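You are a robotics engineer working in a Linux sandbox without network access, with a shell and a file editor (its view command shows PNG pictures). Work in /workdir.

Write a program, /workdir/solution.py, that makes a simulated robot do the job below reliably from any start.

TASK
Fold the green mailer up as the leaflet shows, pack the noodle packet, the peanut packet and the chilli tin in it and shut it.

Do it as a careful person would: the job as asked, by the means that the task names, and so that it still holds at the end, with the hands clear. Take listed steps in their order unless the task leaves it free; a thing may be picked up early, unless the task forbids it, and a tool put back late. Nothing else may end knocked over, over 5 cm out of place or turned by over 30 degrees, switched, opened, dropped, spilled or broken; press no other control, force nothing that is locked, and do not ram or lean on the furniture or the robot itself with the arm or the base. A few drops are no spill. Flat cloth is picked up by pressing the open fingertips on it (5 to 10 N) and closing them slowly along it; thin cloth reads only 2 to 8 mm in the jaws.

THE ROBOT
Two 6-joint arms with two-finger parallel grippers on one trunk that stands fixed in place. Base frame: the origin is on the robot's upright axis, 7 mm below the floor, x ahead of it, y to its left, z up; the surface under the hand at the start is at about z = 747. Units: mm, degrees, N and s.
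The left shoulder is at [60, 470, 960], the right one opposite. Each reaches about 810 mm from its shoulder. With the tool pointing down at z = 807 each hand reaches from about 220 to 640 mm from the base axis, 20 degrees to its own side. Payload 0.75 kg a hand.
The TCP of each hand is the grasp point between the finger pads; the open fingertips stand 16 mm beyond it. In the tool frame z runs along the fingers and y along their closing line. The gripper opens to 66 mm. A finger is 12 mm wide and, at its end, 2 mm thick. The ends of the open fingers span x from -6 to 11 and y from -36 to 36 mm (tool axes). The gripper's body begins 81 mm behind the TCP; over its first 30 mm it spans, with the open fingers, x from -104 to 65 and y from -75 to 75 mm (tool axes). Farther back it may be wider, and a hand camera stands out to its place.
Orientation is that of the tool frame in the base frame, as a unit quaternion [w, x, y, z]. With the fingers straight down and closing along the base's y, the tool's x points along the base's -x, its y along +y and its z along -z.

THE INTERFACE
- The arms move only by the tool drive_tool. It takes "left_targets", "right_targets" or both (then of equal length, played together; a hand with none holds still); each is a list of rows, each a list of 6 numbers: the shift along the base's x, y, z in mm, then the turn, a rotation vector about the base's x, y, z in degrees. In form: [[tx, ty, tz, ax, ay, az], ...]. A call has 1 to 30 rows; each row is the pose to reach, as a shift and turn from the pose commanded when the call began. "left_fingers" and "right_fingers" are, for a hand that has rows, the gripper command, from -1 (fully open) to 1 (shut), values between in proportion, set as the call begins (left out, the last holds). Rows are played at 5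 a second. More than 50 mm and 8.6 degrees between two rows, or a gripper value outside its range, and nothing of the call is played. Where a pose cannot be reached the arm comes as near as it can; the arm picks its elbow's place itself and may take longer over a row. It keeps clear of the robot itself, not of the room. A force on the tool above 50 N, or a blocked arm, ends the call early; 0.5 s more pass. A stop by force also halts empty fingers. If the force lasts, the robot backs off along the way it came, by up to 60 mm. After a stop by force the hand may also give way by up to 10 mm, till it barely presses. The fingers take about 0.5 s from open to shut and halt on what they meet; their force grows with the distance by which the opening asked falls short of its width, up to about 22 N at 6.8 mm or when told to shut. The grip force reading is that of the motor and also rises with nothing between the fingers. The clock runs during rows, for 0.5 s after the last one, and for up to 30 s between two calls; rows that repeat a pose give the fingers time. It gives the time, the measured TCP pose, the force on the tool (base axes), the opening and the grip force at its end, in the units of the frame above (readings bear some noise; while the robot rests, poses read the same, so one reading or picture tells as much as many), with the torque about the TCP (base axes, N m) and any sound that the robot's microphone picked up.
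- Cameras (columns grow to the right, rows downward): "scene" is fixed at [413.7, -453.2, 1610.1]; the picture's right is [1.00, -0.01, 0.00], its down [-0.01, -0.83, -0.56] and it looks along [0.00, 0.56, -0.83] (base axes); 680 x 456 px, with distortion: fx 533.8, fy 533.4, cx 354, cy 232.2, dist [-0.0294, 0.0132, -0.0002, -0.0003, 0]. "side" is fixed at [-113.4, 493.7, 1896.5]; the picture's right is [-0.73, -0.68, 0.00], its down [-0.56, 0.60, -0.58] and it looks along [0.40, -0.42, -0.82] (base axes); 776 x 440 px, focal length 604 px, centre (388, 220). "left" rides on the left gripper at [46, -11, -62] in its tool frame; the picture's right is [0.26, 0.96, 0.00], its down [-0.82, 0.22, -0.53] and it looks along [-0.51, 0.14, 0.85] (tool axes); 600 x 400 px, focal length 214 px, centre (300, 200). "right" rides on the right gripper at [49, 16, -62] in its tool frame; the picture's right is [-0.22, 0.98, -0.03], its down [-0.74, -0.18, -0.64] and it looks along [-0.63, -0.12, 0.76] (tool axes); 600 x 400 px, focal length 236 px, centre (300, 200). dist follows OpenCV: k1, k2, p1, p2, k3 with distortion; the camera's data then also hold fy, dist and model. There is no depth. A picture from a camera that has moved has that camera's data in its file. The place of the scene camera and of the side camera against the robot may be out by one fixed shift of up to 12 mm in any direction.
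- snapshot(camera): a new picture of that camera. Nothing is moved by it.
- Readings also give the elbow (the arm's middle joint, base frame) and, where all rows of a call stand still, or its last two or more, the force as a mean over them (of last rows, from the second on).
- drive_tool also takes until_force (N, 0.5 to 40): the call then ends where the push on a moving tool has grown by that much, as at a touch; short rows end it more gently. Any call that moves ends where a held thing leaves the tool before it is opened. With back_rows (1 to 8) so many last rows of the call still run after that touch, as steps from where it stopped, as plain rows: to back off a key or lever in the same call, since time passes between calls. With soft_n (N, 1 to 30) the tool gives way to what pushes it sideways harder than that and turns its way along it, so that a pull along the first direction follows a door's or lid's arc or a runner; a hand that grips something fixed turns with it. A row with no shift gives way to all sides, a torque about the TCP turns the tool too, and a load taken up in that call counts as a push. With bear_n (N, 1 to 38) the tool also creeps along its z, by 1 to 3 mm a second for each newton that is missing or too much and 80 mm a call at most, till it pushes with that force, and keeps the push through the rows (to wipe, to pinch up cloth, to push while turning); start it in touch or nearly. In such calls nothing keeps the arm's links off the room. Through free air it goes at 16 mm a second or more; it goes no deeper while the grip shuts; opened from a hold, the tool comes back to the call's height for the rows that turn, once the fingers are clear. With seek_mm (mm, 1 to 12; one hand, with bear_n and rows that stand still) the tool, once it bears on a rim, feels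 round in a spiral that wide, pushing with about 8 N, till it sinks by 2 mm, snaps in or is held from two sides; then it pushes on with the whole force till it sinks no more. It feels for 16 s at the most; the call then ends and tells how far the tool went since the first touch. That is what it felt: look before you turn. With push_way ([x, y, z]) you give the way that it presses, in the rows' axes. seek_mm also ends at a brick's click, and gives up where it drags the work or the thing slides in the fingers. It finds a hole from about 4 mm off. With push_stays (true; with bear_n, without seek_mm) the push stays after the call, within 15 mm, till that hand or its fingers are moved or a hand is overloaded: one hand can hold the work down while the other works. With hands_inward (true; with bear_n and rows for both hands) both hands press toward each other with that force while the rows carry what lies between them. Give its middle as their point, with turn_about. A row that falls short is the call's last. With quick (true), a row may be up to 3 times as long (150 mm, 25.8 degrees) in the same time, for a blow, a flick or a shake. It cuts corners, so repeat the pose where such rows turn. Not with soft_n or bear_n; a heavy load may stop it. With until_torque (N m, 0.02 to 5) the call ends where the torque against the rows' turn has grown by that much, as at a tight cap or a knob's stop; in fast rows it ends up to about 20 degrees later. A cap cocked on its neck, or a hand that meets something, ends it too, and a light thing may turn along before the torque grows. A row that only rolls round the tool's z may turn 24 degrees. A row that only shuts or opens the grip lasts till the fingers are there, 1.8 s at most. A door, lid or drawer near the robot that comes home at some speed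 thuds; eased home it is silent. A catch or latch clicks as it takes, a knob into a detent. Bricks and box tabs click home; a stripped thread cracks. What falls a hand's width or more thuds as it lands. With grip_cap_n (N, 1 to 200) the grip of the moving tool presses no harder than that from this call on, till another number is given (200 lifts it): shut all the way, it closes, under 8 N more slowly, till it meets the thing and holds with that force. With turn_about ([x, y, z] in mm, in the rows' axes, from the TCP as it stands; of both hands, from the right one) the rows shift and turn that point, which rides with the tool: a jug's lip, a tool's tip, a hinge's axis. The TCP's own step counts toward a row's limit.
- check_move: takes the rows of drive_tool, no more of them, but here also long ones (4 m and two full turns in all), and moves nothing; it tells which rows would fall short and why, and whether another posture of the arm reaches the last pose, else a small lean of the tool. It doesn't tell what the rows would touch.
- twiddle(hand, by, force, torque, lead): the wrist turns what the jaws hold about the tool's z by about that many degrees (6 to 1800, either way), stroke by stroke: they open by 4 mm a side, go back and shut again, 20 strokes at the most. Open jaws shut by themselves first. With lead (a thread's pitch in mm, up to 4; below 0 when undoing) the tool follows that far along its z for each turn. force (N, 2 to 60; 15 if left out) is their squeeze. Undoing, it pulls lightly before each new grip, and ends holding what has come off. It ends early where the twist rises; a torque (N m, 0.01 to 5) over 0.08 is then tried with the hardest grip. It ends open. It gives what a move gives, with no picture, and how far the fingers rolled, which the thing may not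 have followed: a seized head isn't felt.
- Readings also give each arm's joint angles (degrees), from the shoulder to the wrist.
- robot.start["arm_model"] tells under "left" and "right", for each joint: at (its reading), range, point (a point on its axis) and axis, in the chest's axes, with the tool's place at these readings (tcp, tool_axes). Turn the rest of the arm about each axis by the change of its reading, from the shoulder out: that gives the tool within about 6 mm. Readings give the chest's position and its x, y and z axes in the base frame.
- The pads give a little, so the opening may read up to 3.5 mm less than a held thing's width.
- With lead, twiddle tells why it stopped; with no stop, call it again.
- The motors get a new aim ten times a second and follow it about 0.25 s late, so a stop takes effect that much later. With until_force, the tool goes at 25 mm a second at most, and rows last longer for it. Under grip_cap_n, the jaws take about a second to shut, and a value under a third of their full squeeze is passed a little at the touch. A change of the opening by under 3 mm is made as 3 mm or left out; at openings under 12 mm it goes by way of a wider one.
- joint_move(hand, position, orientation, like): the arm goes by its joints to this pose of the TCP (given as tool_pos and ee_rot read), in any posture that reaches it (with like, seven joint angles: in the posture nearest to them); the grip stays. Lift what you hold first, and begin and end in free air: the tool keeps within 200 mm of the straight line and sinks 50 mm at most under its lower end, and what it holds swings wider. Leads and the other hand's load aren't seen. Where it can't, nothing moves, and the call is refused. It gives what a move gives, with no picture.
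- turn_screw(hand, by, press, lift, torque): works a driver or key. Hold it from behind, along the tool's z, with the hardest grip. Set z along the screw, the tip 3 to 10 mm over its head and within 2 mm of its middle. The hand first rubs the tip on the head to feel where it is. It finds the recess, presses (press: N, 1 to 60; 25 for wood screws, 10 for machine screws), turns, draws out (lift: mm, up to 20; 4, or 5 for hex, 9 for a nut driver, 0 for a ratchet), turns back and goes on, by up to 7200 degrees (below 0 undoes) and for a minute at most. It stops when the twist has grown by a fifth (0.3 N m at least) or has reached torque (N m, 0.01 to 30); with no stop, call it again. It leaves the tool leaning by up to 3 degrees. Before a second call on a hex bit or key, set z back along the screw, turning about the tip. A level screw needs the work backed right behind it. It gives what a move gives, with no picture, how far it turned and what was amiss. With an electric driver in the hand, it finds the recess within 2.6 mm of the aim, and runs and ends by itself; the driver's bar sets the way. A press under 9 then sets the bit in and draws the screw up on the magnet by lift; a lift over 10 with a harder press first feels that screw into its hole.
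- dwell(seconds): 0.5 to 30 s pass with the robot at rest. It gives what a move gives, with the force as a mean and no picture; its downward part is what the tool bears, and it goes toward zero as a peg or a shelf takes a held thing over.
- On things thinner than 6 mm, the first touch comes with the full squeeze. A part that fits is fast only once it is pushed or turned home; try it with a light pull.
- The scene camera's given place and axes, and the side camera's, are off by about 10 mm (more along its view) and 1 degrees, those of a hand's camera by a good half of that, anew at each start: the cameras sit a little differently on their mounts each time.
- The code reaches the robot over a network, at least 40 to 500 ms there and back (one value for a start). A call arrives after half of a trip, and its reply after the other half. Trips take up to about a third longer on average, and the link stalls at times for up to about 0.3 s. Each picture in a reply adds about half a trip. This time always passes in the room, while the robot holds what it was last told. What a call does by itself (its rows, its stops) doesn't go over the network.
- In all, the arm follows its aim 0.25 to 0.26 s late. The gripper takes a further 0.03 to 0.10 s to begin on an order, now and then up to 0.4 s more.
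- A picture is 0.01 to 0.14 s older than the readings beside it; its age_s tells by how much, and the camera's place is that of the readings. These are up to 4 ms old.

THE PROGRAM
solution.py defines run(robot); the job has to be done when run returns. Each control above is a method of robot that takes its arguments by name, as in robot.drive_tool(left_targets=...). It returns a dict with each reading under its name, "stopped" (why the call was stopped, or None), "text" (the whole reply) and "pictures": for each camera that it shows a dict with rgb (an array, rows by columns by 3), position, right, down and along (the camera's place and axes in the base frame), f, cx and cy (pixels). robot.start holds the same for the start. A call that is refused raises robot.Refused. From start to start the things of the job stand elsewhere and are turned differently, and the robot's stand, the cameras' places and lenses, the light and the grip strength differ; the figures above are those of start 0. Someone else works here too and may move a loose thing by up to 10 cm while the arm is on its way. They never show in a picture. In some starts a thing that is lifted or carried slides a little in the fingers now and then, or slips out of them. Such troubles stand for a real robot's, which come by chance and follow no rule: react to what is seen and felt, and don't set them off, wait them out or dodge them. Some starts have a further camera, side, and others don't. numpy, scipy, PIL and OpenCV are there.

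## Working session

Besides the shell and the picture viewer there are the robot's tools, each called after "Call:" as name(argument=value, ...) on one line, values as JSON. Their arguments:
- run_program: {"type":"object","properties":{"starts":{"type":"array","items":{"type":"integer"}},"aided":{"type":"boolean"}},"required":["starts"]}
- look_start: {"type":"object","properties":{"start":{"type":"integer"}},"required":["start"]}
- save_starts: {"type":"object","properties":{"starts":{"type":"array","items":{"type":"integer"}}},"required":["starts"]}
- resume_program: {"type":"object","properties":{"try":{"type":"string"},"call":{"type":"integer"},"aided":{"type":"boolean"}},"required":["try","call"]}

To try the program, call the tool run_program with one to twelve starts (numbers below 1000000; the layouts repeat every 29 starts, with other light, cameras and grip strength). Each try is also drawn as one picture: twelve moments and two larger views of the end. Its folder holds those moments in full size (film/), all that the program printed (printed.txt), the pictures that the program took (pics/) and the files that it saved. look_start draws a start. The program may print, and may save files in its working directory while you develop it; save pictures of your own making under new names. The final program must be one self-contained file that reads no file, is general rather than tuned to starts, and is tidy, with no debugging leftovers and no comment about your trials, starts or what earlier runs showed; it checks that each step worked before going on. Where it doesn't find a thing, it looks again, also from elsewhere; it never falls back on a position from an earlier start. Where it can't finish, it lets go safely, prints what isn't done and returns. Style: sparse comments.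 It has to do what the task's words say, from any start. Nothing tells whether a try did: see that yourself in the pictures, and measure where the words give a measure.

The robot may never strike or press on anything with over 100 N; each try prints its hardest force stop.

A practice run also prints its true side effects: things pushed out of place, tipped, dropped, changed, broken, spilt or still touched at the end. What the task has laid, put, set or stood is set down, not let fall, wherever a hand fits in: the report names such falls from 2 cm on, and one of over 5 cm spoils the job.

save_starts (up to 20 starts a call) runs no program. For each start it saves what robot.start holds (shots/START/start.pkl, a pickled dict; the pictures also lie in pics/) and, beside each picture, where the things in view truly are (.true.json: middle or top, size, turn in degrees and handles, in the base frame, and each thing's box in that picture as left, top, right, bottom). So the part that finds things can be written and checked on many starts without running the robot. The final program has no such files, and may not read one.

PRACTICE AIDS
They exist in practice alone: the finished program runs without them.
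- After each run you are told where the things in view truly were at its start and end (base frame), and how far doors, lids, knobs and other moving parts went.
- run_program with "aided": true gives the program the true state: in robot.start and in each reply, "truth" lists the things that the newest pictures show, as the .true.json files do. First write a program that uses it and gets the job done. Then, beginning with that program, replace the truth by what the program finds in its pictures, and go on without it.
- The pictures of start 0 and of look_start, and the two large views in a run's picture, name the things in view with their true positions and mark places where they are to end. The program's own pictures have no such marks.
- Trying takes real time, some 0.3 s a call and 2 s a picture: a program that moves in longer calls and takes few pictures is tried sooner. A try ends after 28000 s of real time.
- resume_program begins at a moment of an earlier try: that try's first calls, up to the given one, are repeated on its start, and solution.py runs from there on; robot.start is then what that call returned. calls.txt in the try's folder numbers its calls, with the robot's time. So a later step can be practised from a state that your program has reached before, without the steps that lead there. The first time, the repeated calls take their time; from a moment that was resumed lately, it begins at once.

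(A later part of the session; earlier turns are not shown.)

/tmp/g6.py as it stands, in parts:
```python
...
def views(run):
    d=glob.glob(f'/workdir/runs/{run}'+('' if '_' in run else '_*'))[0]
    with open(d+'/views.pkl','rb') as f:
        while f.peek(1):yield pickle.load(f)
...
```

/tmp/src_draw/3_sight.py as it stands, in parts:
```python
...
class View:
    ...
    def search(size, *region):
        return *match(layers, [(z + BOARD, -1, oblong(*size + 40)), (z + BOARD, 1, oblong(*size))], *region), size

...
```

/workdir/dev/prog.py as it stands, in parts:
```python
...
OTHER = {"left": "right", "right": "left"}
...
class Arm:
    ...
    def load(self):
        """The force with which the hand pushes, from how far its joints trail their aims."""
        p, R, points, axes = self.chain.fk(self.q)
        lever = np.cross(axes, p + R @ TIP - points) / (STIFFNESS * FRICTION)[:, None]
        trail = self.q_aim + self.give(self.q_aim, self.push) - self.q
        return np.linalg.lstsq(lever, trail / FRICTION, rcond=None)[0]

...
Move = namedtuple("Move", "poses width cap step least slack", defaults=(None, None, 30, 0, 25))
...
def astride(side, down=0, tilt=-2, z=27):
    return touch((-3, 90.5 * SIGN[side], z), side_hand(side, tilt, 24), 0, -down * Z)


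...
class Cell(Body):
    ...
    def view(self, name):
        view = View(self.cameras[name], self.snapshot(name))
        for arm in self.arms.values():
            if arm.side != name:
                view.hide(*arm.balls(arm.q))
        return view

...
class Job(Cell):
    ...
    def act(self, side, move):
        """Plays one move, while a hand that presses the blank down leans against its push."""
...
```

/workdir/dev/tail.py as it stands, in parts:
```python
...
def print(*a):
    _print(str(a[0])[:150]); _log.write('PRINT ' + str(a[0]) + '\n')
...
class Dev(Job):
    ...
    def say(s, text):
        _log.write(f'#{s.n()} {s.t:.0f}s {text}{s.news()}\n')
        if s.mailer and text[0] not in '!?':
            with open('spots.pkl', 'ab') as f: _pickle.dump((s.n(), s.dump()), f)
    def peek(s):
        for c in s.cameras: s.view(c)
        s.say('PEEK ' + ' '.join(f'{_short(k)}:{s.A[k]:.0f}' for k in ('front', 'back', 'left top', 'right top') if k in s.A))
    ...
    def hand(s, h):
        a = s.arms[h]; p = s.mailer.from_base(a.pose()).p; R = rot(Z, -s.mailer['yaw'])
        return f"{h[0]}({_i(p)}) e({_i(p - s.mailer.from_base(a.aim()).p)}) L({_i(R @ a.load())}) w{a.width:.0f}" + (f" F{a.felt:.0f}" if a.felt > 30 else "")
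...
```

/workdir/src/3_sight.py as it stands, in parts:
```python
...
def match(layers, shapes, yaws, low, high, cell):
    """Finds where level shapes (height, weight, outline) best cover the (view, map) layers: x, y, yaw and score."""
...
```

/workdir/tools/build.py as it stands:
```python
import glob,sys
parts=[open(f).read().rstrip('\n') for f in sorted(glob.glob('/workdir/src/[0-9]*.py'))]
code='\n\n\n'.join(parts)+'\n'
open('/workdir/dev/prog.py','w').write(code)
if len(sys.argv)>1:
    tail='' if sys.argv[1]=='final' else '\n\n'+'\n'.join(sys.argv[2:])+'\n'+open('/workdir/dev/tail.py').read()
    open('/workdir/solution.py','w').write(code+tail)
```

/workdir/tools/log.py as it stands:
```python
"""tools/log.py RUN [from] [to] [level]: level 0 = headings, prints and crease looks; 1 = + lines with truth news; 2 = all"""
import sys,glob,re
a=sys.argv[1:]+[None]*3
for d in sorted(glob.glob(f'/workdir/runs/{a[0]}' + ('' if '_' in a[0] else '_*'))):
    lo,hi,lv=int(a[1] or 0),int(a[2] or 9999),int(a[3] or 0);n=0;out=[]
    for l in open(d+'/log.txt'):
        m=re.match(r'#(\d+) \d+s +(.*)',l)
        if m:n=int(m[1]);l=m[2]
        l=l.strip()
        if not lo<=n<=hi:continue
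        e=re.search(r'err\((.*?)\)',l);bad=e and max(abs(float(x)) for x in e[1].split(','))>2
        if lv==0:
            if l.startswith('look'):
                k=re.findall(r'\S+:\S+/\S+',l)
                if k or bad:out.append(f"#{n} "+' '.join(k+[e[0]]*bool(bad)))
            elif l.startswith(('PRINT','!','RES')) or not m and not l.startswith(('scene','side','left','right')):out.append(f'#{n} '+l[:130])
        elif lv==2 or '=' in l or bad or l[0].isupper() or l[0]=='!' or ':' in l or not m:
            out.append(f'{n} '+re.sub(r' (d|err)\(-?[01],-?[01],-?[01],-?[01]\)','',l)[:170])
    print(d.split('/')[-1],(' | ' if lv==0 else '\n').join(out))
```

```bash
cd /workdir && python3 tools/log.py 157_start25 225 330 1
```

```text
157_start25 229 r(7,-86,8) e(-2,4,3) L(7,3,-4) w2 back=86
230 r(7,-87,5) e(-1,-2,-3) L(-6,-3,-15) w2 back=90 Rbe=92
235 look (384,-133,740,1) front:87/84
238 l(85,115,6) e(-2,-1,-3) L(-2,4,5) w0 Lbe=-5
239 l(24,72,18) e(0,-1,0) L(6,-9,-1) w0 Lbe=129
240 l(38,167,28) e(2,2,-1) L(-1,1,-5) w0 Lbe=71
245 look (384,-134,740,1) Lbe:75/71
245 CREASE left front ear
247 l(-90,111,10) e(-1,-3,1) L(1,0,-4) w0 Lfe=-5
248 l(-21,74,19) e(4,1,1) L(3,-7,-1) w0 Lfe=121
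249 l(-35,165,29) e(1,0,1) L(1,-2,-2) w0 Lfe=67
255 look (384,-133,740,1) Lfe:66/67
255 CREASE left back ear
258 l(53,75,47) e(1,1,2) L(2,-4,-2) w40 Lbe=130
259 l(55,73,47) e(1,-1,2) L(-1,2,1) w5 Lbe=172
260 l(55,151,45) e(3,1,-0) L(1,-1,2) w48 Lbe=93
265 look (384,-133,740,1) Lbe:95/93
265 CREASE left front ear
268 l(-51,74,46) e(3,0,1) L(-2,3,2) w40 Lfe=120 front=76
269 l(-55,75,46) e(-1,1,1) L(0,-1,-0) w5 Lfe=172 front=89
270 l(-50,152,47) e(2,2,1) L(2,-4,-4) w48 Lfe=94 front=80
274 look (384,-133,740,1) Lfe:90/94
274 STEP 4 locking the left side
274 PLACE (365,-106,740,2)
274 PLACE (363,-113,740,0)
276 r(7,-88,5) e(1,0,-0) L(-9,-7,-12) w2 M=364,-114,742,-1,0
284 r(5,-90,6) e(0,1,0) L(-3,-3,-10) w2 M=364,-118,769,-1,17 Router=17 Rbe=90 Rfe=91
286 r(5,-89,5) e(0,0,0) L(-1,-1,-23) w2 M=365,-114,742,-1,0 Louter=16 Ltop=8 Linner=7 Router=4
289 look (366,-112,740,-0) Louter:19/16
290 l(5,160,82) e(2,1,-2) L(-4,5,4) w30 Louter=54
291 l(10,99,84) e(3,2,1) L(-7,8,0) w66 Louter=90 Ltop=14 Linner=10
292 l(15,74,55) e(8,5,2) L(1,-4,-3) w66 Ltop=62 Lbe=95 Linner=12
293 l(14,72,48) e(7,1,5) L(-14,19,-0) w63 Ltop=70 Linner=24
294 !  stopped in row 3 (left hand): the held thing left the tool; the commanded pose is now the measured one Ltop=75 Linner=34
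295 l(15,72,44) e(9,0,7) L(4,-8,-5) w54 Lbe=93 Lfe=97
296 !  stopped in row 3 (left hand): the held thing left the tool; the commanded pose is now the measured one Linner=56
297 l(4,78,27) e(0,2,-4) L(-4,5,3) w40 Louter=88 Lfe=89 Linner=68
298 l(2,82,24) e(0,2,-3) L(-3,4,4) w31 Linner=81
299 l(0,85,21) e(0,1,-3) L(-5,7,5) w22 Linner=91
300 l(-1,91,21) e(2,0,1) L(-5,7,5) w22 Lbe=90 front=82 Linner=98
301 l(-2,90,22) e(1,0,-7) L(-4,6,7) w8 Ltop=69 Linner=111
302 l(-4,91,20) e(-1,0,-7) L(-4,6,-9) w9 Louter=90 Ltop=73 Linner=108
307 l(-3,91,20) e(0,0,-1) L(0,-1,-1) w26 Ltop=69
309 look (367,-112,740,-0) front:86/83 back:86/90
310 l(-4,90,82) e(-1,0,-4) L(3,-4,0) w26 Louter=55 Ltop=43 Linner=64
311 l(-3,90,83) e(0,0,-3) L(0,-1,-0) w0 Louter=52
312 l(-4,92,80) e(-1,1,-6) L(0,0,2) w0 Louter=49 Lfe=91
313 l(-3,92,81) e(0,2,-5) L(1,-2,2) w26 Louter=55
313 PRINT locking the left side: the tabs did not click
322 r(-25,-116,83) e(-1,0,-2) L(-1,-1,-2) w28 back=84
329 look (367,-111,740,-0) d(0,2,0,0) Louter:50/55 Ltop:56/42 Linner:48/63 Lwing:1/0 front:86/83
```

```bash
cd /workdir && python3 tools/log.py 157_start23 340 430 1
```

```text
157_start23 340 l(52,148,47) e(0,-2,1) L(1,4,2) w48 Lbe=92
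345 look (421,-197,735,38) Lbe:90/91 front:88/84
345 CREASE left front ear
345 PLACE (427,-190,735,22)
347 r(8,-95,4) e(0,0,-1) L(-5,0,-12) w2 M=416,-206,736,32,0 Rbe=94 Rfe=94
353 r(6,-89,4) e(0,0,-2) L(-5,0,-10) w2 M=420,-195,736,25,0
360 l(-50,75,47) e(3,1,2) L(-1,-8,-2) w40 Lfe=121
361 l(-60,74,47) e(-5,0,2) L(1,-1,-0) w5 Lfe=172
362 l(-53,148,47) e(-1,-2,2) L(0,8,3) w48 Lfe=92
367 look (423,-194,735,25) Lfe:89/92
367 STEP 4 locking the left side
369 r(-19,-113,88) e(0,0,2) L(4,-1,-2) w28 Rbe=92 back=86 Rfe=91
372 look (424,-194,735,25) back:89/86
376 look (424,-194,735,25) back:89/86
378 r(9,-90,5) e(0,0,0) L(3,0,-0) w2 M=424,-195,736,24,0
383 PLACE (320,-177,735,-5)
383 PLACE (377,-183,735,15)
385 r(9,-91,4) e(0,0,-0) L(10,3,-23) w2 M=378,-184,736,13,0
391 PRINT locking the left side: the right hand does not reach [ 410. -271.  740.]
392 l(-7,280,77) e(1,-2,1) L(-1,3,3) w66 noodle=373,107,752,164,0
398 r(-18,-119,86) e(2,1,2) L(-7,-2,4) w28 Rbe=90
404 look (381,-182,735,13) Louter:-0/1 Ltop:4/1 Linner:-2/0 Lwing:5/0 back:81/86
409 look (381,-183,735,13) back:81/86
411 r(10,-88,9) e(1,2,4) L(3,0,-7) w2 Rbe=92
412 r(8,-90,4) e(-2,-1,-4) L(-3,-1,-11) w2 back=91
416 PLACE (331,-177,735,-11)
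416 PLACE (372,-183,735,14)
418 r(10,-90,4) e(0,0,-1) L(-15,-5,-6) w2 M=375,-181,736,12,0
424 r(9,-90,4) e(0,0,-1) L(-1,0,-15) w2 M=372,-182,736,14,0
```

```bash
cd /workdir && cat tools/raw.py; python3 - <<'E'
import pickle
for run in ('157_start25','157_start2'):
    with open(f'/workdir/runs/{run}/views.pkl','rb') as f:
        o=[]
        while f.peek(1):
            v=pickle.load(f)
            if 285<v['n']<330: o.append((v['n'],v['name'],{k:round(x) for k,x in v['A'].items() if k in('front','back','left front ear','left back ear','left outer','left top','left inner')}.values()))
    print(run,[(a,b,list(c)) for a,b,c in o])
E
python3 tools/log.py 157_start2 270 440 0
```

```text
import sys;sys.path.insert(0,'/workdir/tools')
from views import *
T=[];L=[]
for a in sys.argv[1:]:
    run,N=a.split(':');N=[int(k) for k in N.split(',')]
    for r in records(run):
        if r['n'] in N:T.append(cv2.resize(cv2.imdecode(r['data']['rgb'],1)[...,::-1],(420,280),interpolation=cv2.INTER_AREA));L.append(f"{run[4:]} {r['n']}")
montage(T,min(3,len(T)),1,'/workdir/view/a.png',L)
157_start25 [(288, 'scene', [16, 8, 93, 94, 80, 90, 7]), (289, 'side', [16, 8, 93, 94, 80, 90, 7]), (308, 'scene', [90, 69, 90, 90, 83, 90, 109]), (309, 'side', [90, 69, 90, 90, 83, 90, 109]), (326, 'scene', [55, 42, 90, 91, 83, 84, 63]), (327, 'side', [55, 42, 90, 91, 83, 84, 63]), (328, 'left', [55, 42, 90, 91, 83, 84, 63]), (329, 'right', [55, 42, 90, 91, 83, 84, 63])]
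157_start2 [(306, 'scene', [86, 99, 90, 70, 90, 89, 90]), (307, 'side', [86, 99, 90, 70, 90, 89, 90]), (324, 'scene', [86, 64, 90, 55, 86, 51, 89]), (325, 'side', [86, 64, 90, 55, 86, 51, 89]), (326, 'left', [86, 64, 90, 55, 86, 51, 89]), (327, 'right', [86, 64, 90, 55, 86, 51, 89])]
157_start2 #270 front:82/86 | #279 Louter:22/16 front:82/86 | #307 back:86/90 | #311 PRINT locking the left side: the tabs did not click | #327 Louter:52/51 Ltop:57/55 Linner:57/64 Lwing:-0/-0 | #339 back:86/90 | #352 ! click, click  M=387,-86,732,10,0 Linner=99 Ltop=82 | #356 back:86/90 | #363 back:86/89 | #367 back:86/89 | #372 back:86/89 | #378 back:86/89 | #388 Rwing:-4/-4 | #397 Router:24/17 | #403 !  stopped in row 3 (right hand): the held thing left the tool; the commanded pose is now the measured one Rinner=30 | #426 PRINT locking the right side: the tabs did not click | #439 Router:91/90 Rtop:30/70 Rinner:52/108 Rwing:-3/-4
```

```bash
cd /workdir && cat tools/zoom.py | head -30; python3 tools/log.py 157_start2 279 311 2; python3 tools/log.py 157_start2 397 470 1
```

```text
import sys;sys.path.insert(0,'/workdir/tools')
from views import *
j=job(sys.argv[1]);N=[int(a) for a in sys.argv[2:]];rs=[r for r in records(sys.argv[1]) if r['n'] in N]
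out=[]
for r in rs:
    v=view(j,r);im=cv2.imdecode(r['data']['rgb'],1)[...,::-1]
    if r['name'] not in SIGN:
        c=v.project(j.mailer.state[:3]+50*Z).astype(int);k=125 if r['name']=='scene' else 100
        im=cv2.resize(cv2.copyMakeBorder(im,*[200]*4,0)[c[1]+200-k*3//4:c[1]+200+k*3//4,c[0]+200-k:c[0]+200+k],(600,450),interpolation=cv2.INTER_CUBIC)
    out.append(im.copy())
montage(out,2,1,'/workdir/view/a.png',[f"{r['n']} {r['name']}" for r in rs])
157_start2 279 look (394,-85,732,8) Louter:22/16 front:82/86
280 l(5,161,83) e(2,2,-2) L(7,-13,-5) w30 Louter=54
281 l(9,98,83) e(3,1,-0) L(-6,9,0) w66 Linner=10 Ltop=12 Louter=90
282 l(12,73,58) e(5,4,5) L(2,-7,-8) w66 Ltop=58 Lbe=96
283 l(11,71,46) e(4,0,3) L(-14,24,10) w63 Ltop=81
284 l(12,73,41) e(5,1,4) L(-4,6,-0) w54 Linner=13 Ltop=96 Lbe=94
285 l(11,77,34) e(8,1,3) L(-6,8,3) w41 Linner=34 Ltop=99
286 l(10,81,29) e(8,1,2) L(-1,-1,-2) w30 Linner=52
287 l(9,83,28) e(8,-1,4) L(-4,5,1) w23 Linner=60 Lbe=91
288 l(5,85,26) e(8,-5,6) L(-8,13,6) w24 Linner=64 Lfe=89
289 l(3,85,31) e(6,-6,2) L(-10,18,11) w20 M=388,-88,735,9,2 Linner=74 Ltop=90
290 l(-1,88,29) e(2,-3,9) L(-1,3,-0) w24 M=388,-88,732,9,0
291 l(-1,86,32) e(2,-5,3) L(-2,3,1) w18 M=388,-88,734,9,1 Linner=85 Ltop=82
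292 l(-2,87,25) e(1,-3,5) L(1,-3,-6) w24 M=388,-88,732,9,0 Linner=79 Ltop=86
293 l(-2,87,30) e(1,-4,1) L(-5,10,5) w16 M=388,-88,735,9,2 Linner=90 Ltop=79
294 l(-2,90,24) e(1,-1,4) L(0,-1,-0) w23 M=388,-88,732,9,0
295 l(-3,87,29) e(0,-3,-0) L(-2,5,3) w13 M=387,-88,734,9,1 Linner=102 Ltop=71
296 l(-2,89,23) e(1,-2,3) L(1,-2,-4) w23 M=387,-88,732,9,0 Linner=91 Ltop=77
297 l(-3,89,29) e(0,-2,-0) L(-1,2,2) w11 M=387,-88,735,9,2 Linner=106 Ltop=70
298 l(-2,90,21) e(1,-1,1) L(-2,3,1) w23 M=387,-87,732,9,0 Linner=94 Ltop=76
299 l(-2,89,27) e(1,-2,-2) L(-1,3,3) w11 M=387,-87,735,9,2 Linner=108 Ltop=69
300 l(-2,92,21) e(1,1,-6) L(-2,4,-11) w9 M=387,-87,732,9,0 Linner=111
301 l(-2,92,21) e(1,1,-6) L(-3,5,-15) w9
302 l(-2,92,21) e(1,1,-6) L(-3,5,-20) w9
303 l(-2,92,21) e(1,1,-6) L(-3,5,-25) w9 F35
304 l(-2,91,21) e(0,0,0) L(1,-3,-1) w9
305 l(-2,91,22) e(0,0,1) L(-1,2,1) w26 Linner=99
307 look (392,-84,732,9) d(-2,1,0,1) back:86/90
308 l(-2,92,83) e(1,1,-3) L(-2,3,5) w26 Linner=63 Ltop=53 Louter=52 Lbe=89
309 l(-2,91,86) e(1,0,0) L(-1,2,3) w0
310 l(-4,92,85) e(-1,1,-1) L(1,-1,1) w0
311 l(-4,90,87) e(-1,0,1) L(1,-2,-1) w26
311 PRINT locking the left side: the tabs did not click
157_start2 397 look (393,-82,732,3) Router:24/17
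398 r(4,-162,84) e(1,-3,-1) L(-2,0,2) w30 Router=54
399 r(10,-101,84) e(3,-4,1) L(2,4,-4) w66 Router=90 Rtop=11 Rinner=9
400 r(13,-75,55) e(6,-6,2) L(2,5,-6) w66 Rtop=61 Rinner=13
401 r(10,-72,45) e(3,-2,3) L(-7,-4,-2) w63 Rtop=83
402 r(9,-74,41) e(3,-2,4) L(3,4,-10) w56 Rtop=99 Rinner=9
403 !  stopped in row 3 (right hand): the held thing left the tool; the commanded pose is now the measured one Rinner=30
404 r(7,-78,31) e(3,-3,-0) L(-1,0,-2) w42 Rinner=36
405 r(3,-81,24) e(1,-1,-2) L(-3,-2,5) w31 Rinner=52
406 r(2,-84,24) e(1,0,0) L(-2,-1,-3) w24 Rinner=60
408 r(0,-85,31) e(3,6,2) L(-10,-9,18) w21 M=389,-86,735,3,2 Linner=96 Ltop=85 Rtop=93 Rinner=70
409 r(-4,-85,23) e(-1,5,3) L(-3,-3,-0) w23 M=389,-87,732,3,0
410 r(-4,-86,28) e(-1,4,-1) L(-6,-6,13) w18 M=389,-87,735,3,2 Rtop=83 Rinner=84
411 r(-4,-88,21) e(-1,2,1) L(-1,-2,3) w24 M=389,-87,732,3,0
412 r(-4,-88,27) e(-1,2,-2) L(-3,-3,9) w13 M=389,-87,735,3,2 Linner=93 Ltop=88 Rtop=70 Rinner=103
413 r(-3,-90,20) e(0,0,0) L(-4,-3,4) w23 M=389,-87,732,3,0 Rtop=77 Rinner=92
414 r(-3,-90,27) e(0,0,-2) L(0,0,3) w10 M=389,-87,735,3,2 Rtop=69 Rinner=110
415 r(-4,-93,20) e(-1,-2,-7) L(-4,-2,-7) w9 M=389,-87,732,3,0
423 r(-5,-91,82) e(-2,0,-4) L(-3,-3,7) w26 Ltop=90
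425 r(-5,-91,84) e(-2,0,-2) L(1,1,3) w0 Linner=91
426 PRINT locking the right side: the tabs did not click
439 look (394,-84,732,3) Router:91/90 Rtop:30/70 Rinner:52/108 Rwing:-3/-4
450 PLACE (394,-85,732,3)
454 r(11,-74,53) e(4,-5,0) L(0,3,-4) w66 Rtop=58 Rinner=65
455 r(11,-75,44) e(4,-5,1) L(2,4,-6) w63 Router=81
457 r(4,-78,31) e(0,-2,-0) L(6,5,-7) w41 Router=86 Rtop=64 Rinner=76
458 r(1,-81,24) e(-1,-1,-2) L(-2,-2,4) w31 Rtop=67 Rinner=87
459 r(1,-85,22) e(1,-1,-2) L(4,4,-8) w21 Router=90 Rtop=75 Rinner=91
460 r(-1,-89,21) e(2,1,1) L(-4,-3,5) w24 Rinner=94
461 r(-2,-89,28) e(1,1,-1) L(1,0,1) w8 M=388,-88,736,2,2 Linner=88 Ltop=92 Rtop=71 Rinner=109
462 r(-4,-91,21) e(-1,-1,-6) L(-4,-3,-6) w9 M=387,-89,732,1,0 Rtop=76 Rinner=104
470 r(-3,-90,87) e(0,0,1) L(1,1,2) w26 Rinner=102
```

```bash
cd /workdir && cat tools/seat.py; python3 tools/seat.py 157 | cut -c1-260
```

```text
"""tools/seat.py RUN...: state before each seat_tabs and whether it clicked"""
import sys,glob,re
for r in sys.argv[1:]:
  for d in sorted(glob.glob(f'/workdir/runs/{r}'+('' if '_' in r else '_*'))):
    A={};o=[];step=0;last=None;pend=None;n=0
    for l in open(d+'/log.txt'):
        m=re.search(r'STEP (\d)',l)
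        if m:step=int(m[1]);n=0
        for k,v in re.findall(r' (\w+)=(-?\d+)(?=\s)',l):A[k]=int(v)
        if step not in(4,5):continue
        S='L' if step==4 else 'R';m=re.match(r'#(\d+) \d+s +'+S.lower()+r'\((.*?)\) e\((.*?)\).* w(\d+)',l)
        st=lambda:f"t{A.get(S+'top')}/{A.get(S+'top',0)+A.get(S+'inner',0)} f{A.get('front')} b{A.get('back')}"
        if m and last and last>15 and 6<int(m[4])<=12 and not pend and n<1:pend=1;n+=1;o.append(f"{S}#{m[1]} {st()} e({m[3]})")
        if m:last=int(m[4])
        if re.search(r'! click',l):o.append('CL'*l.count('click')+f"@{l.split()[0]} t{A.get(S+'top')}")
        if 'PRINT' in l and pend:o.append('FAIL');pend=None
        if 'STEP' in l:pend=None
    print(d.split('/')[-1],' '.join(o))
157_start12 L#297 t72/181 f85 b87 e(2,0,0) CLCL@#301 t79 R#356 t75/181 f87 b87 e(0,2,1) CLCL@#358 t80
157_start13 
157_start16 L#367 t70/180 f84 b88 e(-1,0,-3) CLCL@#370 t80 R#431 t74/180 f87 b88 e(0,-1,-2) CLCL@#433 t78
157_start18 L#462 t69/180 f82 b86 e(-1,-1,-5) CLCL@#465 t79 R#523 t66/180 f87 b86 e(0,1,-1) CLCL@#527 t80
157_start2 L#297 t70/176 f86 b90 e(0,-2,-0) FAIL CLCL@#352 t82 R#414 t69/179 f88 b89 e(0,0,-2) FAIL CLCL@#472 t87
157_start20 L#299 t70/180 f84 b91 e(-1,0,-5) CLCL@#300 t80 R#351 t70/180 f87 b91 e(-1,2,-1) CLCL@#352 t80
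157_start23 L#454 t55/179 f85 b91 e(2,-2,-6) FAIL
157_start25 L#301 t69/180 f82 b90 e(1,0,-7) FAIL
157_start26 L#303 t69/179 f87 b86 e(0,0,-7) CLCL@#314 t91 R#369 t69/176 f87 b88 e(-1,2,-2) CLCL@#382 t87
157_start27 L#296 t69/180 f86 b89 e(-2,0,-5) CLCL@#307 t87 R#362 t75/180 f88 b89 e(-1,-1,-1) CLCL@#366 t78
157_start28 L#439 t68/180 f84 b81 e(0,-1,-2) FAIL CLCL@#486 t80 R#536 t71/180 f87 b88 e(0,1,-2) CLCL@#540 t80
157_start8 
```

```bash
cd /workdir && python3 tools/log.py 157_start2 415 426 2; python3 tools/log.py 157_start2 461 480 2; python3 tools/zoom.py 157_start25 308 309 >/dev/null
```

```text
157_start2 415 r(-4,-93,20) e(-1,-2,-7) L(-4,-2,-7) w9 M=389,-87,732,3,0
416 r(-4,-93,20) e(-1,-2,-7) L(-4,-2,-11) w9
417 r(-4,-93,20) e(-1,-2,-7) L(-5,-3,-15) w9
418 r(-4,-93,20) e(-1,-2,-7) L(-5,-3,-20) w9 F35
419 r(-4,-92,20) e(0,1,-1) L(0,-1,4) w9
420 r(-3,-93,19) e(1,0,-1) L(-3,-2,3) w26
422 look (394,-84,732,3) d(0,-2,0,-1)
423 r(-5,-91,82) e(-2,0,-4) L(-3,-3,7) w26 Ltop=90
424 r(-3,-91,84) e(0,-1,-2) L(-1,-1,-1) w0
425 r(-5,-91,84) e(-2,0,-2) L(1,1,3) w0 Linner=91
426 r(-3,-90,86) e(0,1,-0) L(2,1,0) w26
426 PRINT locking the right side: the tabs did not click
157_start2 461 r(-2,-89,28) e(1,1,-1) L(1,0,1) w8 M=388,-88,736,2,2 Linner=88 Ltop=92 Rtop=71 Rinner=109
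462 r(-4,-91,21) e(-1,-1,-6) L(-4,-3,-6) w9 M=387,-89,732,1,0 Rtop=76 Rinner=104
463 r(-4,-91,21) e(-1,-1,-6) L(-4,-3,-10) w9
464 r(-4,-92,21) e(-1,-1,-6) L(-5,-3,-15) w9
465 r(-4,-92,21) e(-1,-1,-6) L(-6,-4,-19) w9 F34
466 r(-4,-91,20) e(0,1,-0) L(2,1,-2) w9
467 r(-4,-91,20) e(0,-1,0) L(-2,-2,-3) w26
469 look (392,-85,732,2) d(-2,0,0,-1)
470 r(-3,-90,87) e(0,0,1) L(1,1,2) w26 Rinner=102
471 r(-1,-91,87) e(2,-1,1) L(0,0,-5) w0
472 ! click, click  Rtop=87 Rinner=94
472 r(-3,-91,85) e(0,0,-1) L(-2,-1,-2) w0
473 r(-3,-90,86) e(0,0,0) L(0,0,-2) w26
474 r(-3,-92,26) e(0,-2,-1) L(-2,-1,-3) w26
475 r(-2,-90,26) e(1,0,-1) L(-1,-1,-1) w8
476 r(-2,-90,26) e(0,0,-0) L(-3,-2,-8) w8
477 l(3,90,45) e(0,0,0) L(1,-1,-3) w8
478 l(-40,120,113) e(0,1,-1) L(-1,1,1) w28
480 look (393,-85,732,2)
480 STEP 6 packing the goods
480 PLACE (374,-46,732,-6)
```

View /workdir/view/a.png

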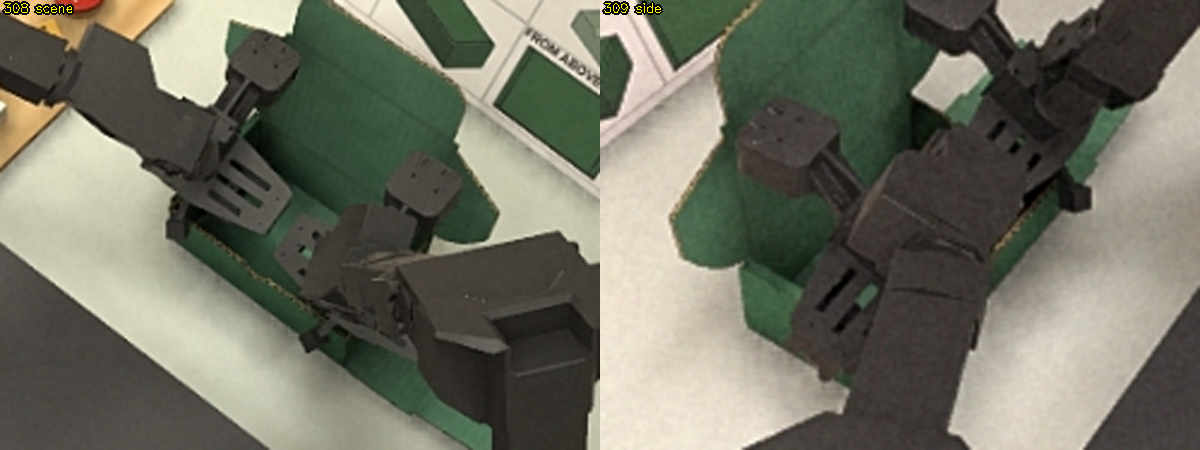

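```bash
cd /workdir && cat > tools/fseq.py <<'E'
"""tools/fseq.py KEY RUN...: the course of one angle through steps 1..4"""
import sys,glob,re
key=sys.argv[1]
for r in sys.argv[2:]:
  for d in sorted(glob.glob(f'/workdir/runs/{r}'+('' if '_' in r else '_*'))):
    o=[];step=0
    for l in open(d+'/log.txt'):
        m=re.search(r'STEP (\d)',l)
        if m:step=int(m[1]);o.append(f'|S{step}')
        if step>4 or step==4 and ('PRINT' in l or 'click' in l):o.append('FAIL' if 'PRINT' in l else 'CL');break
        m=re.search(r'CREASE (\w)\w+ (\w)\w+ ear',l)
        if m:o.append(m[1].upper()+m[2])
        m=re.search(r' '+key+r'=(-?\d+)',l)
        if m and int(m[1])>66:o.append(m[1])
    print(d.split('start')[-1],' '.join(o).replace('|S0 |S1 ',''))
E
python3 tools/fseq.py front 157; python3 tools/fseq.py back 157
```

```text
12 |S2 75 160 87 |S3 Rb Rf 82 Rb Rf 80 91 83 Lb Lf Lb Lf 78 91 85 |S4 CL
13 |S0 |S1
16 |S2 76 158 88 |S3 Rb Rf 82 Rb Rf 79 90 84 Lb Lf Lb Lf |S4 81 84 CL
18 |S2 74 146 81 |S3 Rb Rf 78 Rb Rf 72 90 79 Lb Lf Lb Lf 71 88 |S4 82 CL
2 |S2 78 159 88 |S3 Rb Rf 86 Rb Rf 80 91 83 Lb Lf 86 Lb Lf 78 90 86 |S4 FAIL
20 |S2 77 146 82 |S3 Rb Rf 79 Rb Rf 71 90 82 Lb Lf 79 Lb Lf 72 90 |S4 83 86 84 CL
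23 |S2 157 88 |S3 Rb Rf 86 Rb Rf 79 90 85 Lb Lf Lb Lf |S4 FAIL
25 |S2 74 158 87 |S3 Rb Rf 84 Rb Rf 79 91 84 Lb Lf Lb Lf 76 89 80 |S4 82 FAIL
26 |S2 77 160 88 |S3 Rb Rf 86 Rb Rf 80 90 85 Lb Lf Lb Lf 78 90 87 |S4 CL
27 |S2 75 160 88 |S3 Rb Rf 84 Rb Rf 91 84 Lb Lf Lb Lf 78 86 |S4 CL
28 |S2 84 150 84 |S3 Rb Rf 80 Rb Rf 74 91 81 Lb Lf Lb Lf 73 88 |S4 84 FAIL
8 |S0 |S1
12 88 81 |S2 79 |S3 Rb 76 Rf Rb 90 78 Rf Lb 85 87 Lf Lb Lf |S4 CL
13 |S0 |S1
16 90 86 |S2 83 |S3 Rb 80 Rf Rb 76 89 82 Rf Lb 85 88 Lf Lb Lf |S4 CL
18 87 89 142 78 |S2 |S3 Rb 74 Rf Rb 90 76 Rf Lb 86 Lf Lb Lf |S4 CL
2 88 83 |S2 |S3 Rb 77 Rf Rb 90 81 Rf Lb 90 Lf Lb Lf |S4 FAIL
20 88 80 |S2 |S3 Rb 75 Rf Rb 89 77 Rf Lb 86 91 Lf Lb Lf |S4 CL
23 88 85 |S2 83 81 |S3 Rb 79 Rf Rb 75 90 82 Rf Lb 90 Lf Lb Lf |S4 86 FAIL
25 88 83 |S2 78 83 |S3 Rb 77 Rf Rb 68 89 82 Rf Lb 86 90 Lf Lb Lf |S4 FAIL
26 88 82 |S2 |S3 Rb 76 Rf Rb 67 90 80 Rf Lb 83 86 Lf Lb Lf |S4 CL
27 90 86 |S2 83 |S3 Rb 80 Rf Rb 90 83 Rf Lb 86 89 Lf Lb Lf |S4 CL
28 88 80 |S2 78 |S3 Rb 75 Rf Rb 89 78 Rf Lb 87 89 Lf Lb Lf |S4 81 85 88 FAIL
8 |S0 |S1
```

```bash
cd /workdir && cat > tools/rollend.py <<'E'
"""tools/rollend.py RUN: calls at which step 4/5 begin, raise_side ends and finish_roll ends"""
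import sys,glob,re
for r in sys.argv[1:]:
  for d in sorted(glob.glob(f'/workdir/runs/{r}'+('' if '_' in r else '_*'))):
    o=[];step=0;W=[]
    for l in open(d+'/log.txt'):
        m=re.search(r'#(\d+).*STEP (\d)',l)
        if m:step=int(m[2]);o.append(f'S{step}@{m[1]}')
        if step not in(4,5):continue
        m=re.match(r'#(\d+) \d+s +'+'lr'[step-4]+r'\(.* w(\d+)',l)
        if m:
            W.append(int(m[2]))
            if len(W)>2 and 37<W[-3]<45 and 27<W[-2]<34 and 19<W[-1]<27:o.append('LR'[step-4]+m[1])
    print(d.split('/')[-1],' '.join(o))
E
python3 tools/rollend.py 157
cat > dev/t.py <<'E'
def TRY(j):
    side = OTHER[j.holder]; j.clicks = 0
    def res(k):
        j.view('scene'); j.say(f"RES {k} " + " ".join("%.1f" % j.A.get(n, 0) for n in ("front", "back", side + " outer", side + " top", side + " inner")) + ' ' + j.hand(side))
    for _ in range(5):
        j.act(side, Move([astride(side, 0, -7, 20)] * 2, 23))
        j.act(side, Move([astride(side, 0, t, 20) for t in (-7, -7, -7, -5, -3, 0, 0, 0)], 0)); res('sq')
        if j.arms[side].width < 10: break
    for cap, down in ((200, 10), (200, 20), (14, 20), (10, 20), (8, 22)):
        j.act(side, Move([astride(side, down, t, 20) for t in (0, 0, 0, 4, 8, 8)], 0, cap)); res(f'back {cap} {down}')
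        j.act(side, Move([astride(side, down, t, 20) for t in (8, 8, 4, 0, -4, -7, -7, -7)], 0)); res('fwd')
        if j.clicks >= 2: break
E
python3 tools/build.py dev "RESUME=('157',4)" "$(cat dev/t.py)"
```

```text
157_start12 S0@0 S1@52 S2@122 S3@168 S4@265 L295 S5@312 R352 S6@369 S7@444 S8@510
157_start13 S0@0 S1@49
157_start16 S0@0 S1@50 S2@145 S3@184 S4@331 L365 S5@383 R427 S6@448
157_start18 S0@0 S1@49 S2@199 S3@240 S4@426 L460 S5@476 R521 S6@538 S7@617 S8@683
157_start2 S0@0 S1@54 S2@128 S3@165 S4@264 L287 L349 S5@363 R406 R459 S6@480 S7@558 S8@615
157_start20 S0@0 S1@54 S2@147 S3@184 S4@278 S5@311 R349 S6@363 S7@440 S8@499
157_start23 S0@0 S1@60 S2@143 S3@216 S4@367 L452 L502 L556
157_start25 S0@0 S1@60 S2@149 S3@187 S4@274 L299 L350 L401 L453
157_start26 S0@0 S1@55 S2@145 S3@173 S4@265 L289 S5@322 R361 S6@390 S7@466 S8@529
157_start27 S0@0 S1@49 S2@123 S3@163 S4@263 L292 S5@315 R358 S6@377 S7@456 S8@516
157_start28 S0@0 S1@46 S2@177 S3@228 S4@361 L437 L483 S5@497 R534 S6@551 S7@637 S8@702
157_start8 S0@0 S1@50
```

Call:
resume_program(try="157_start2", call=287, aided=true)

```text
start 2: the program ran to its end; ended at 538 s after 10 calls; force stops 0; side effects: kit box is still touched; kit box right back ear is still touched; kit box right side is still touched; kit box left side is still touched; kit box left inner is still touched; picture: runs/158_start2/film.png
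truly, at the start (base frame, mm): green mailer middle [346.0, -75.0, 732.0], turned -108.0 degrees; noodle packet middle [377.0, 270.0, 748.0], turned 150.0 degrees; green mailer inside top [350.0, -76.0, 733.0], turned -108.0 degrees; peanut packet middle [474.0, 223.0, 747.0], turned 65.0 degrees; chilli tin middle [572.0, 212.0, 747.0], turned -169.0 degrees; small goods board middle [467.0, 245.0, 735.0], turned -102.0 degrees; green mailer front wall middle [263.0, -48.0, 732.0], turned to 0.0 degrees (shut 90.0, open 0.0); napkin middle [594.0, 448.0, 746.0], its own corners [[627.0, 489.0, 749.0], [682.0, 362.0, 739.0], [536.0, 393.0, 731.0], [504.0, 538.0, 731.0]], 25% lying open; green mailer left inner wall middle [406.0, 110.0, 732.0], turned to 0.0 degrees (shut 90.0, open 0.0); green mailer right front ear middle [228.0, -158.0, 732.0], turned to -0.0 degrees (shut 90.0, open 0.0); green mailer right outer wall middle [308.0, -194.0, 732.0], turned to -0.0 degrees (shut 90.0, open 0.0); green mailer left front ear middle [299.0, 61.0, 732.0], turned to -0.0 degrees (shut 90.0, open 0.0); green mailer left wall top middle [396.0, 77.0, 732.0], turned to 0.0 degrees (shut 90.0, open 0.0); green mailer right wall top middle [297.0, -227.0, 732.0], turned to 0.0 degrees (shut 90.0, open 0.0); green mailer back wall middle [430.0, -102.0, 732.0], turned to -0.0 degrees (shut 90.0, open 0.0); green mailer left outer wall middle [385.0, 44.0, 732.0], turned to -0.0 degrees (shut 90.0, open 0.0)
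truly, at the end (base frame, mm): green mailer middle [390.0, -86.0, 732.0], turned -82.0 degrees; noodle packet middle [377.0, 270.0, 748.0], turned 150.0 degrees; green mailer inside top [394.0, -85.0, 734.0], turned -82.0 degrees; peanut packet middle [474.0, 223.0, 747.0], turned 65.0 degrees; chilli tin middle [572.0, 212.0, 747.0], turned -169.0 degrees; green mailer left wall top middle [377.0, 3.0, 796.0], turned to 80.3 degrees (shut 90.0, open 0.0); green mailer left inner wall middle [378.0, 0.0, 765.0], turned to 100.1 degrees (shut 90.0, open 0.0); green mailer left outer wall middle [377.0, 6.0, 764.0], turned to 90.4 degrees (shut 90.0, open 0.0); green mailer right back ear middle [434.0, -172.0, 763.0], turned to 86.8 degrees (shut 90.0, open 0.0); green mailer left back ear middle [409.0, 8.0, 763.0], turned to 90.0 degrees (shut 90.0, open 0.0); green mailer right outer wall middle [407.0, -210.0, 733.0], turned to 1.2 degrees (shut 90.0, open 0.0); green mailer right front ear middle [369.0, -181.0, 764.0], turned to 86.5 degrees (shut 90.0, open 0.0); green mailer left front ear middle [344.0, -2.0, 764.0], turned to 90.0 degrees (shut 90.0, open 0.0); green mailer right wall top middle [412.0, -244.0, 734.0], turned to 0.0 degrees (shut 90.0, open 0.0); green mailer left lid wing middle [441.0, 28.0, 850.0], turned to -0.0 degrees (shut 90.0, open 0.0); green mailer right inner wall middle [417.0, -278.0, 734.0], turned to -0.0 degrees (shut 90.0, open 0.0)
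truly, parts that move: green mailer front wall turns from 90 (shut) to 0 (open) degrees: 0 at the start, 0 to 159.6 on the way, 84.4 at the end; green mailer left inner wall turns from 90 (shut) to 0 (open) degrees: 0 at the start, 0 to 113.6 on the way, 100.1 at the end; green mailer right front ear turns from 90 (shut) to 0 (open) degrees: -0 at the start, -68.2 to 172 on the way, 86.5 at the end; green mailer right outer wall turns from 90 (shut) to 0 (open) degrees: -0 at the start, -0 to 15.4 on the way, 1.2 at the end; green mailer left front ear turns from 90 (shut) to 0 (open) degrees: -0 at the start, -68.2 to 172 on the way, 90 at the end; green mailer left wall top turns from 90 (shut) to 0 (open) degrees: 0 at the start, 0 to 96.8 on the way, 80.3 at the end; green mailer right wall top turns from 90 (shut) to 0 (open) degrees: 0 at the start, 0 to 0 on the way, 0 at the end; green mailer back wall turns from 90 (shut) to 0 (open) degrees: -0 at the start, -0.1 to 90.8 on the way, 88.8 at the end
marks 0:0 1:54 2:128 3:165 4:287 5:297 sim 538 real 36
```

Call:
resume_program(try="157_start25", call=299, aided=true)

```text
start 25: the program ran to its end; ended at 587 s after 10 calls; force stops 1, the hardest at 74 N; side effects: kit box is still touched; kit box right front ear is still touched; kit box right back ear is still touched; kit box left side is still touched; kit box left inner is still touched; picture: runs/159_start25/film.png
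truly, at the start (base frame, mm): green mailer middle [323.0, -106.0, 742.0], turned -55.0 degrees; noodle packet middle [286.0, 214.0, 757.0], turned 95.0 degrees; green mailer inside top [326.0, -103.0, 744.0], turned -55.0 degrees; peanut packet middle [379.0, 185.0, 757.0], turned -117.0 degrees; chilli tin middle [454.0, 208.0, 756.0], turned -178.0 degrees; green mailer left outer wall middle [251.0, -3.0, 742.0], turned to -0.0 degrees (shut 90.0, open 0.0); green mailer left wall top middle [232.0, 26.0, 742.0], turned to 0.0 degrees (shut 90.0, open 0.0); green mailer left back ear middle [328.0, 38.0, 742.0], turned to 0.0 degrees (shut 90.0, open 0.0); green mailer left front ear middle [186.0, -61.0, 742.0], turned to -0.0 degrees (shut 90.0, open 0.0); napkin middle [476.0, 415.0, 757.0], its own corners [[508.0, 458.0, 759.0], [568.0, 333.0, 750.0], [421.0, 359.0, 741.0], [383.0, 502.0, 741.0]], 25% lying open; green mailer front wall middle [251.0, -156.0, 742.0], turned to 0.0 degrees (shut 90.0, open 0.0); green mailer back wall middle [395.0, -55.0, 742.0], turned to -0.0 degrees (shut 90.0, open 0.0); green mailer left inner wall middle [212.0, 54.0, 742.0], turned to 0.0 degrees (shut 90.0, open 0.0); green mailer left lid wing middle [406.0, 81.0, 742.0], turned to 0.0 degrees (shut 90.0, open 0.0); small goods board middle [376.0, 206.0, 745.0], turned -90.0 degrees; green mailer lid middle [466.0, -6.0, 742.0], turned to -0.0 degrees (shut 90.0, open 0.0)
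truly, at the end (base frame, mm): green mailer middle [367.0, -116.0, 742.0], turned -91.0 degrees; noodle packet middle [286.0, 214.0, 757.0], turned 95.0 degrees; green mailer inside top [371.0, -116.0, 744.0], turned -91.0 degrees; peanut packet middle [379.0, 185.0, 757.0], turned -117.0 degrees; chilli tin middle [454.0, 208.0, 756.0], turned -178.0 degrees; green mailer left inner wall middle [369.0, -30.0, 775.0], turned to 100.9 degrees (shut 90.0, open 0.0); green mailer left outer wall middle [369.0, -23.0, 774.0], turned to 90.4 degrees (shut 90.0, open 0.0); green mailer left front ear middle [336.0, -25.0, 773.0], turned to 90.0 degrees (shut 90.0, open 0.0); green mailer left wall top middle [369.0, -27.0, 806.0], turned to 79.5 degrees (shut 90.0, open 0.0); green mailer right back ear middle [396.0, -206.0, 773.0], turned to 91.7 degrees (shut 90.0, open 0.0); green mailer right front ear middle [331.0, -204.0, 773.0], turned to 92.0 degrees (shut 90.0, open 0.0); green mailer right outer wall middle [363.0, -241.0, 744.0], turned to 3.8 degrees (shut 90.0, open 0.0); green mailer left back ear middle [401.0, -27.0, 773.0], turned to 90.0 degrees (shut 90.0, open 0.0); green mailer right wall top middle [362.0, -276.0, 747.0], turned to 0.0 degrees (shut 90.0, open 0.0); green mailer front wall middle [309.0, -115.0, 773.0], turned to 87.5 degrees (shut 90.0, open 0.0); green mailer back wall middle [424.0, -118.0, 774.0], turned to 88.8 degrees (shut 90.0, open 0.0)
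truly, parts that move: green mailer left outer wall turns from 90 (shut) to 0 (open) degrees: -0 at the start, -0.1 to 90.5 on the way, 90.4 at the end; green mailer left wall top turns from 90 (shut) to 0 (open) degrees: 0 at the start, 0 to 99.4 on the way, 79.5 at the end; green mailer left back ear turns from 90 (shut) to 0 (open) degrees: 0 at the start, -28.9 to 172 on the way, 90 at the end; green mailer left front ear turns from 90 (shut) to 0 (open) degrees: -0 at the start, -62.6 to 172 on the way, 90 at the end; green mailer front wall turns from 90 (shut) to 0 (open) degrees: 0 at the start, 0 to 158 on the way, 87.5 at the end; green mailer back wall turns from 90 (shut) to 0 (open) degrees: -0 at the start, -0.1 to 89.3 on the way, 88.8 at the end; green mailer left inner wall turns from 90 (shut) to 0 (open) degrees: 0 at the start, 0 to 114.4 on the way, 100.9 at the end; green mailer left lid wing turns from 90 (shut) to 0 (open) degrees: 0 at the start, 0 to 0.4 on the way, 0.4 at the end
marks 0:0 1:60 2:149 3:187 4:299 5:309 sim 586 real 42
```

```bash
cd /workdir; for r in 158 159; do grep -hE "RES|!|PRINT" runs/${r}_*/log.txt | cut -c1-130; done
```

```text
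#287 0s RESUMED 157_start2 off 3.8
#290 529s RES sq 86.0 89.0 89.3 79.1 89.6 l(11,91,36) e(14,1,16) L(-8,11,2) w14
#293 533s RES sq 86.0 88.8 90.0 68.3 111.7 l(11,92,35) e(14,2,15) L(-8,9,1) w8
#295 535s RES back 200 10 86.0 88.8 90.0 65.7 113.6 l(11,92,35) e(14,1,15) L(-7,7,-11) w10
#296 538s ! click, click  Linner=100 Ltop=80
#297 538s RES fwd 86.0 88.8 90.4 80.3 100.1 l(12,93,34) e(15,2,14) L(-10,14,-8) w9
PRINT marks 0:0 1:54 2:128 3:165 4:287 5:297 sim 538 real 36
#299 0s RESUMED 157_start25 off 5.8
#302 577s RES sq 87.6 88.8 90.4 72.6 98.8 l(-2,86,26) e(1,-5,6) L(3,-4,-24) w14
#305 581s RES sq 87.5 88.8 90.1 66.3 113.6 l(-4,89,21) e(-1,-2,1) L(1,-2,-21) w8
#307 584s RES back 200 10 87.5 88.8 90.1 65.5 114.4 l(-4,88,21) e(-1,-2,1) L(4,-7,-39) w9
#308 586s ! click, click  Ltop=80 Linner=101
#309 586s RES fwd 87.5 88.8 90.4 79.5 100.9 l(-4,90,19) e(-1,-1,-1) L(2,-2,-29) w10
PRINT marks 0:0 1:60 2:149 3:187 4:299 5:309 sim 586 real 42
```

```bash
cd /workdir && sed -n 284,292p runs/157_start2/calls.txt | cut -c1-100; grep -E "^#28[5-9]" runs/157_start2/log.txt | cut -c1-80; grep -c refused runs/157_start2/log.txt; head -3 runs/158_start2/log.txt; sed -n 296,302p runs/157_start25/calls.txt | cut -c1-100;  grep -E "^#(29[7-9]|30[01])" runs/157_start25/log.txt | cut -c1-80; cat runs/159_start25/log.txt | cut -c1-150 | head -8
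```

```text
284 518.3 s drive_tool
285 520.0 s drive_tool
286 521.6 s drive_tool
287 523.5 s drive_tool
288 525.4 s drive_tool
289 527.8 s drive_tool
290 529.0 s drive_tool
291 531.3 s drive_tool
292 532.7 s drive_tool
#285 520s   l(11,77,34) e(8,1,3) L(-6,8,3) w41 Linner=34 Ltop=99
#286 522s   l(10,81,29) e(8,1,2) L(-1,-1,-2) w30 Linner=52
#287 524s   l(9,83,28) e(8,-1,4) L(-4,5,1) w23 Linner=60 Lbe=91
#288 525s   l(5,85,26) e(8,-5,6) L(-8,13,6) w24 Linner=64 Lfe=89
#289 528s   l(3,85,31) e(6,-6,2) L(-10,18,11) w20 M=388,-88,735,9,2 Linner=74 Lt
3
#287 0s RESUMED 157_start2 off 3.8
#287 524s STEP 4 locking the left side
#288 526s   l(10,89,35) e(13,-2,15) L(-14,23,10) w23 M=389,-86,732,9,0 Linner=65 Rfe=86 Lfe=90 Ltop=97
296 563.8 s drive_tool
297 569.2 s drive_tool
298 570.9 s drive_tool
299 572.4 s drive_tool
300 573.9 s drive_tool
301 576.5 s drive_tool
302 579.8 s drive_tool
#297 569s   l(4,78,27) e(0,2,-4) L(-4,5,3) w40 Louter=88 Lfe=89 Linner=68
#298 571s   l(2,82,24) e(0,2,-3) L(-3,4,4) w31 Linner=81
#299 572s   l(0,85,21) e(0,1,-3) L(-5,7,5) w22 Linner=91
#300 574s   l(-1,91,21) e(2,0,1) L(-5,7,5) w22 Lbe=90 front=82 Linner=98
#301 576s   l(-2,90,22) e(1,0,-7) L(-4,6,7) w8 Ltop=69 Linner=111
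#299 0s RESUMED 157_start25 off 5.8
#299 572s STEP 4 locking the left side
#300 574s   l(-2,82,25) e(1,-9,5) L(-6,10,-13) w25 M=367,-116,742,-2,0 Ltop=99 Lbe=90 front=88 Linner=61
#301 577s   l(-2,86,26) e(1,-5,6) L(3,-4,-24) w14 Louter=90 Ltop=73 Linner=98
#302 577s RES sq 87.6 88.8 90.4 72.6 98.8 l(-2,86,26) e(1,-5,6) L(3,-4,-24) w14
#303 578s   l(-5,87,21) e(-2,-3,1) L(2,-2,-19) w23 Ltop=78 Linner=91
#304 581s   l(-4,89,21) e(-1,-2,1) L(1,-2,-21) w8 Ltop=66 Linner=114
#305 581s RES sq 87.5 88.8 90.1 66.3 113.6 l(-4,89,21) e(-1,-2,1) L(1,-2,-21) w8
```

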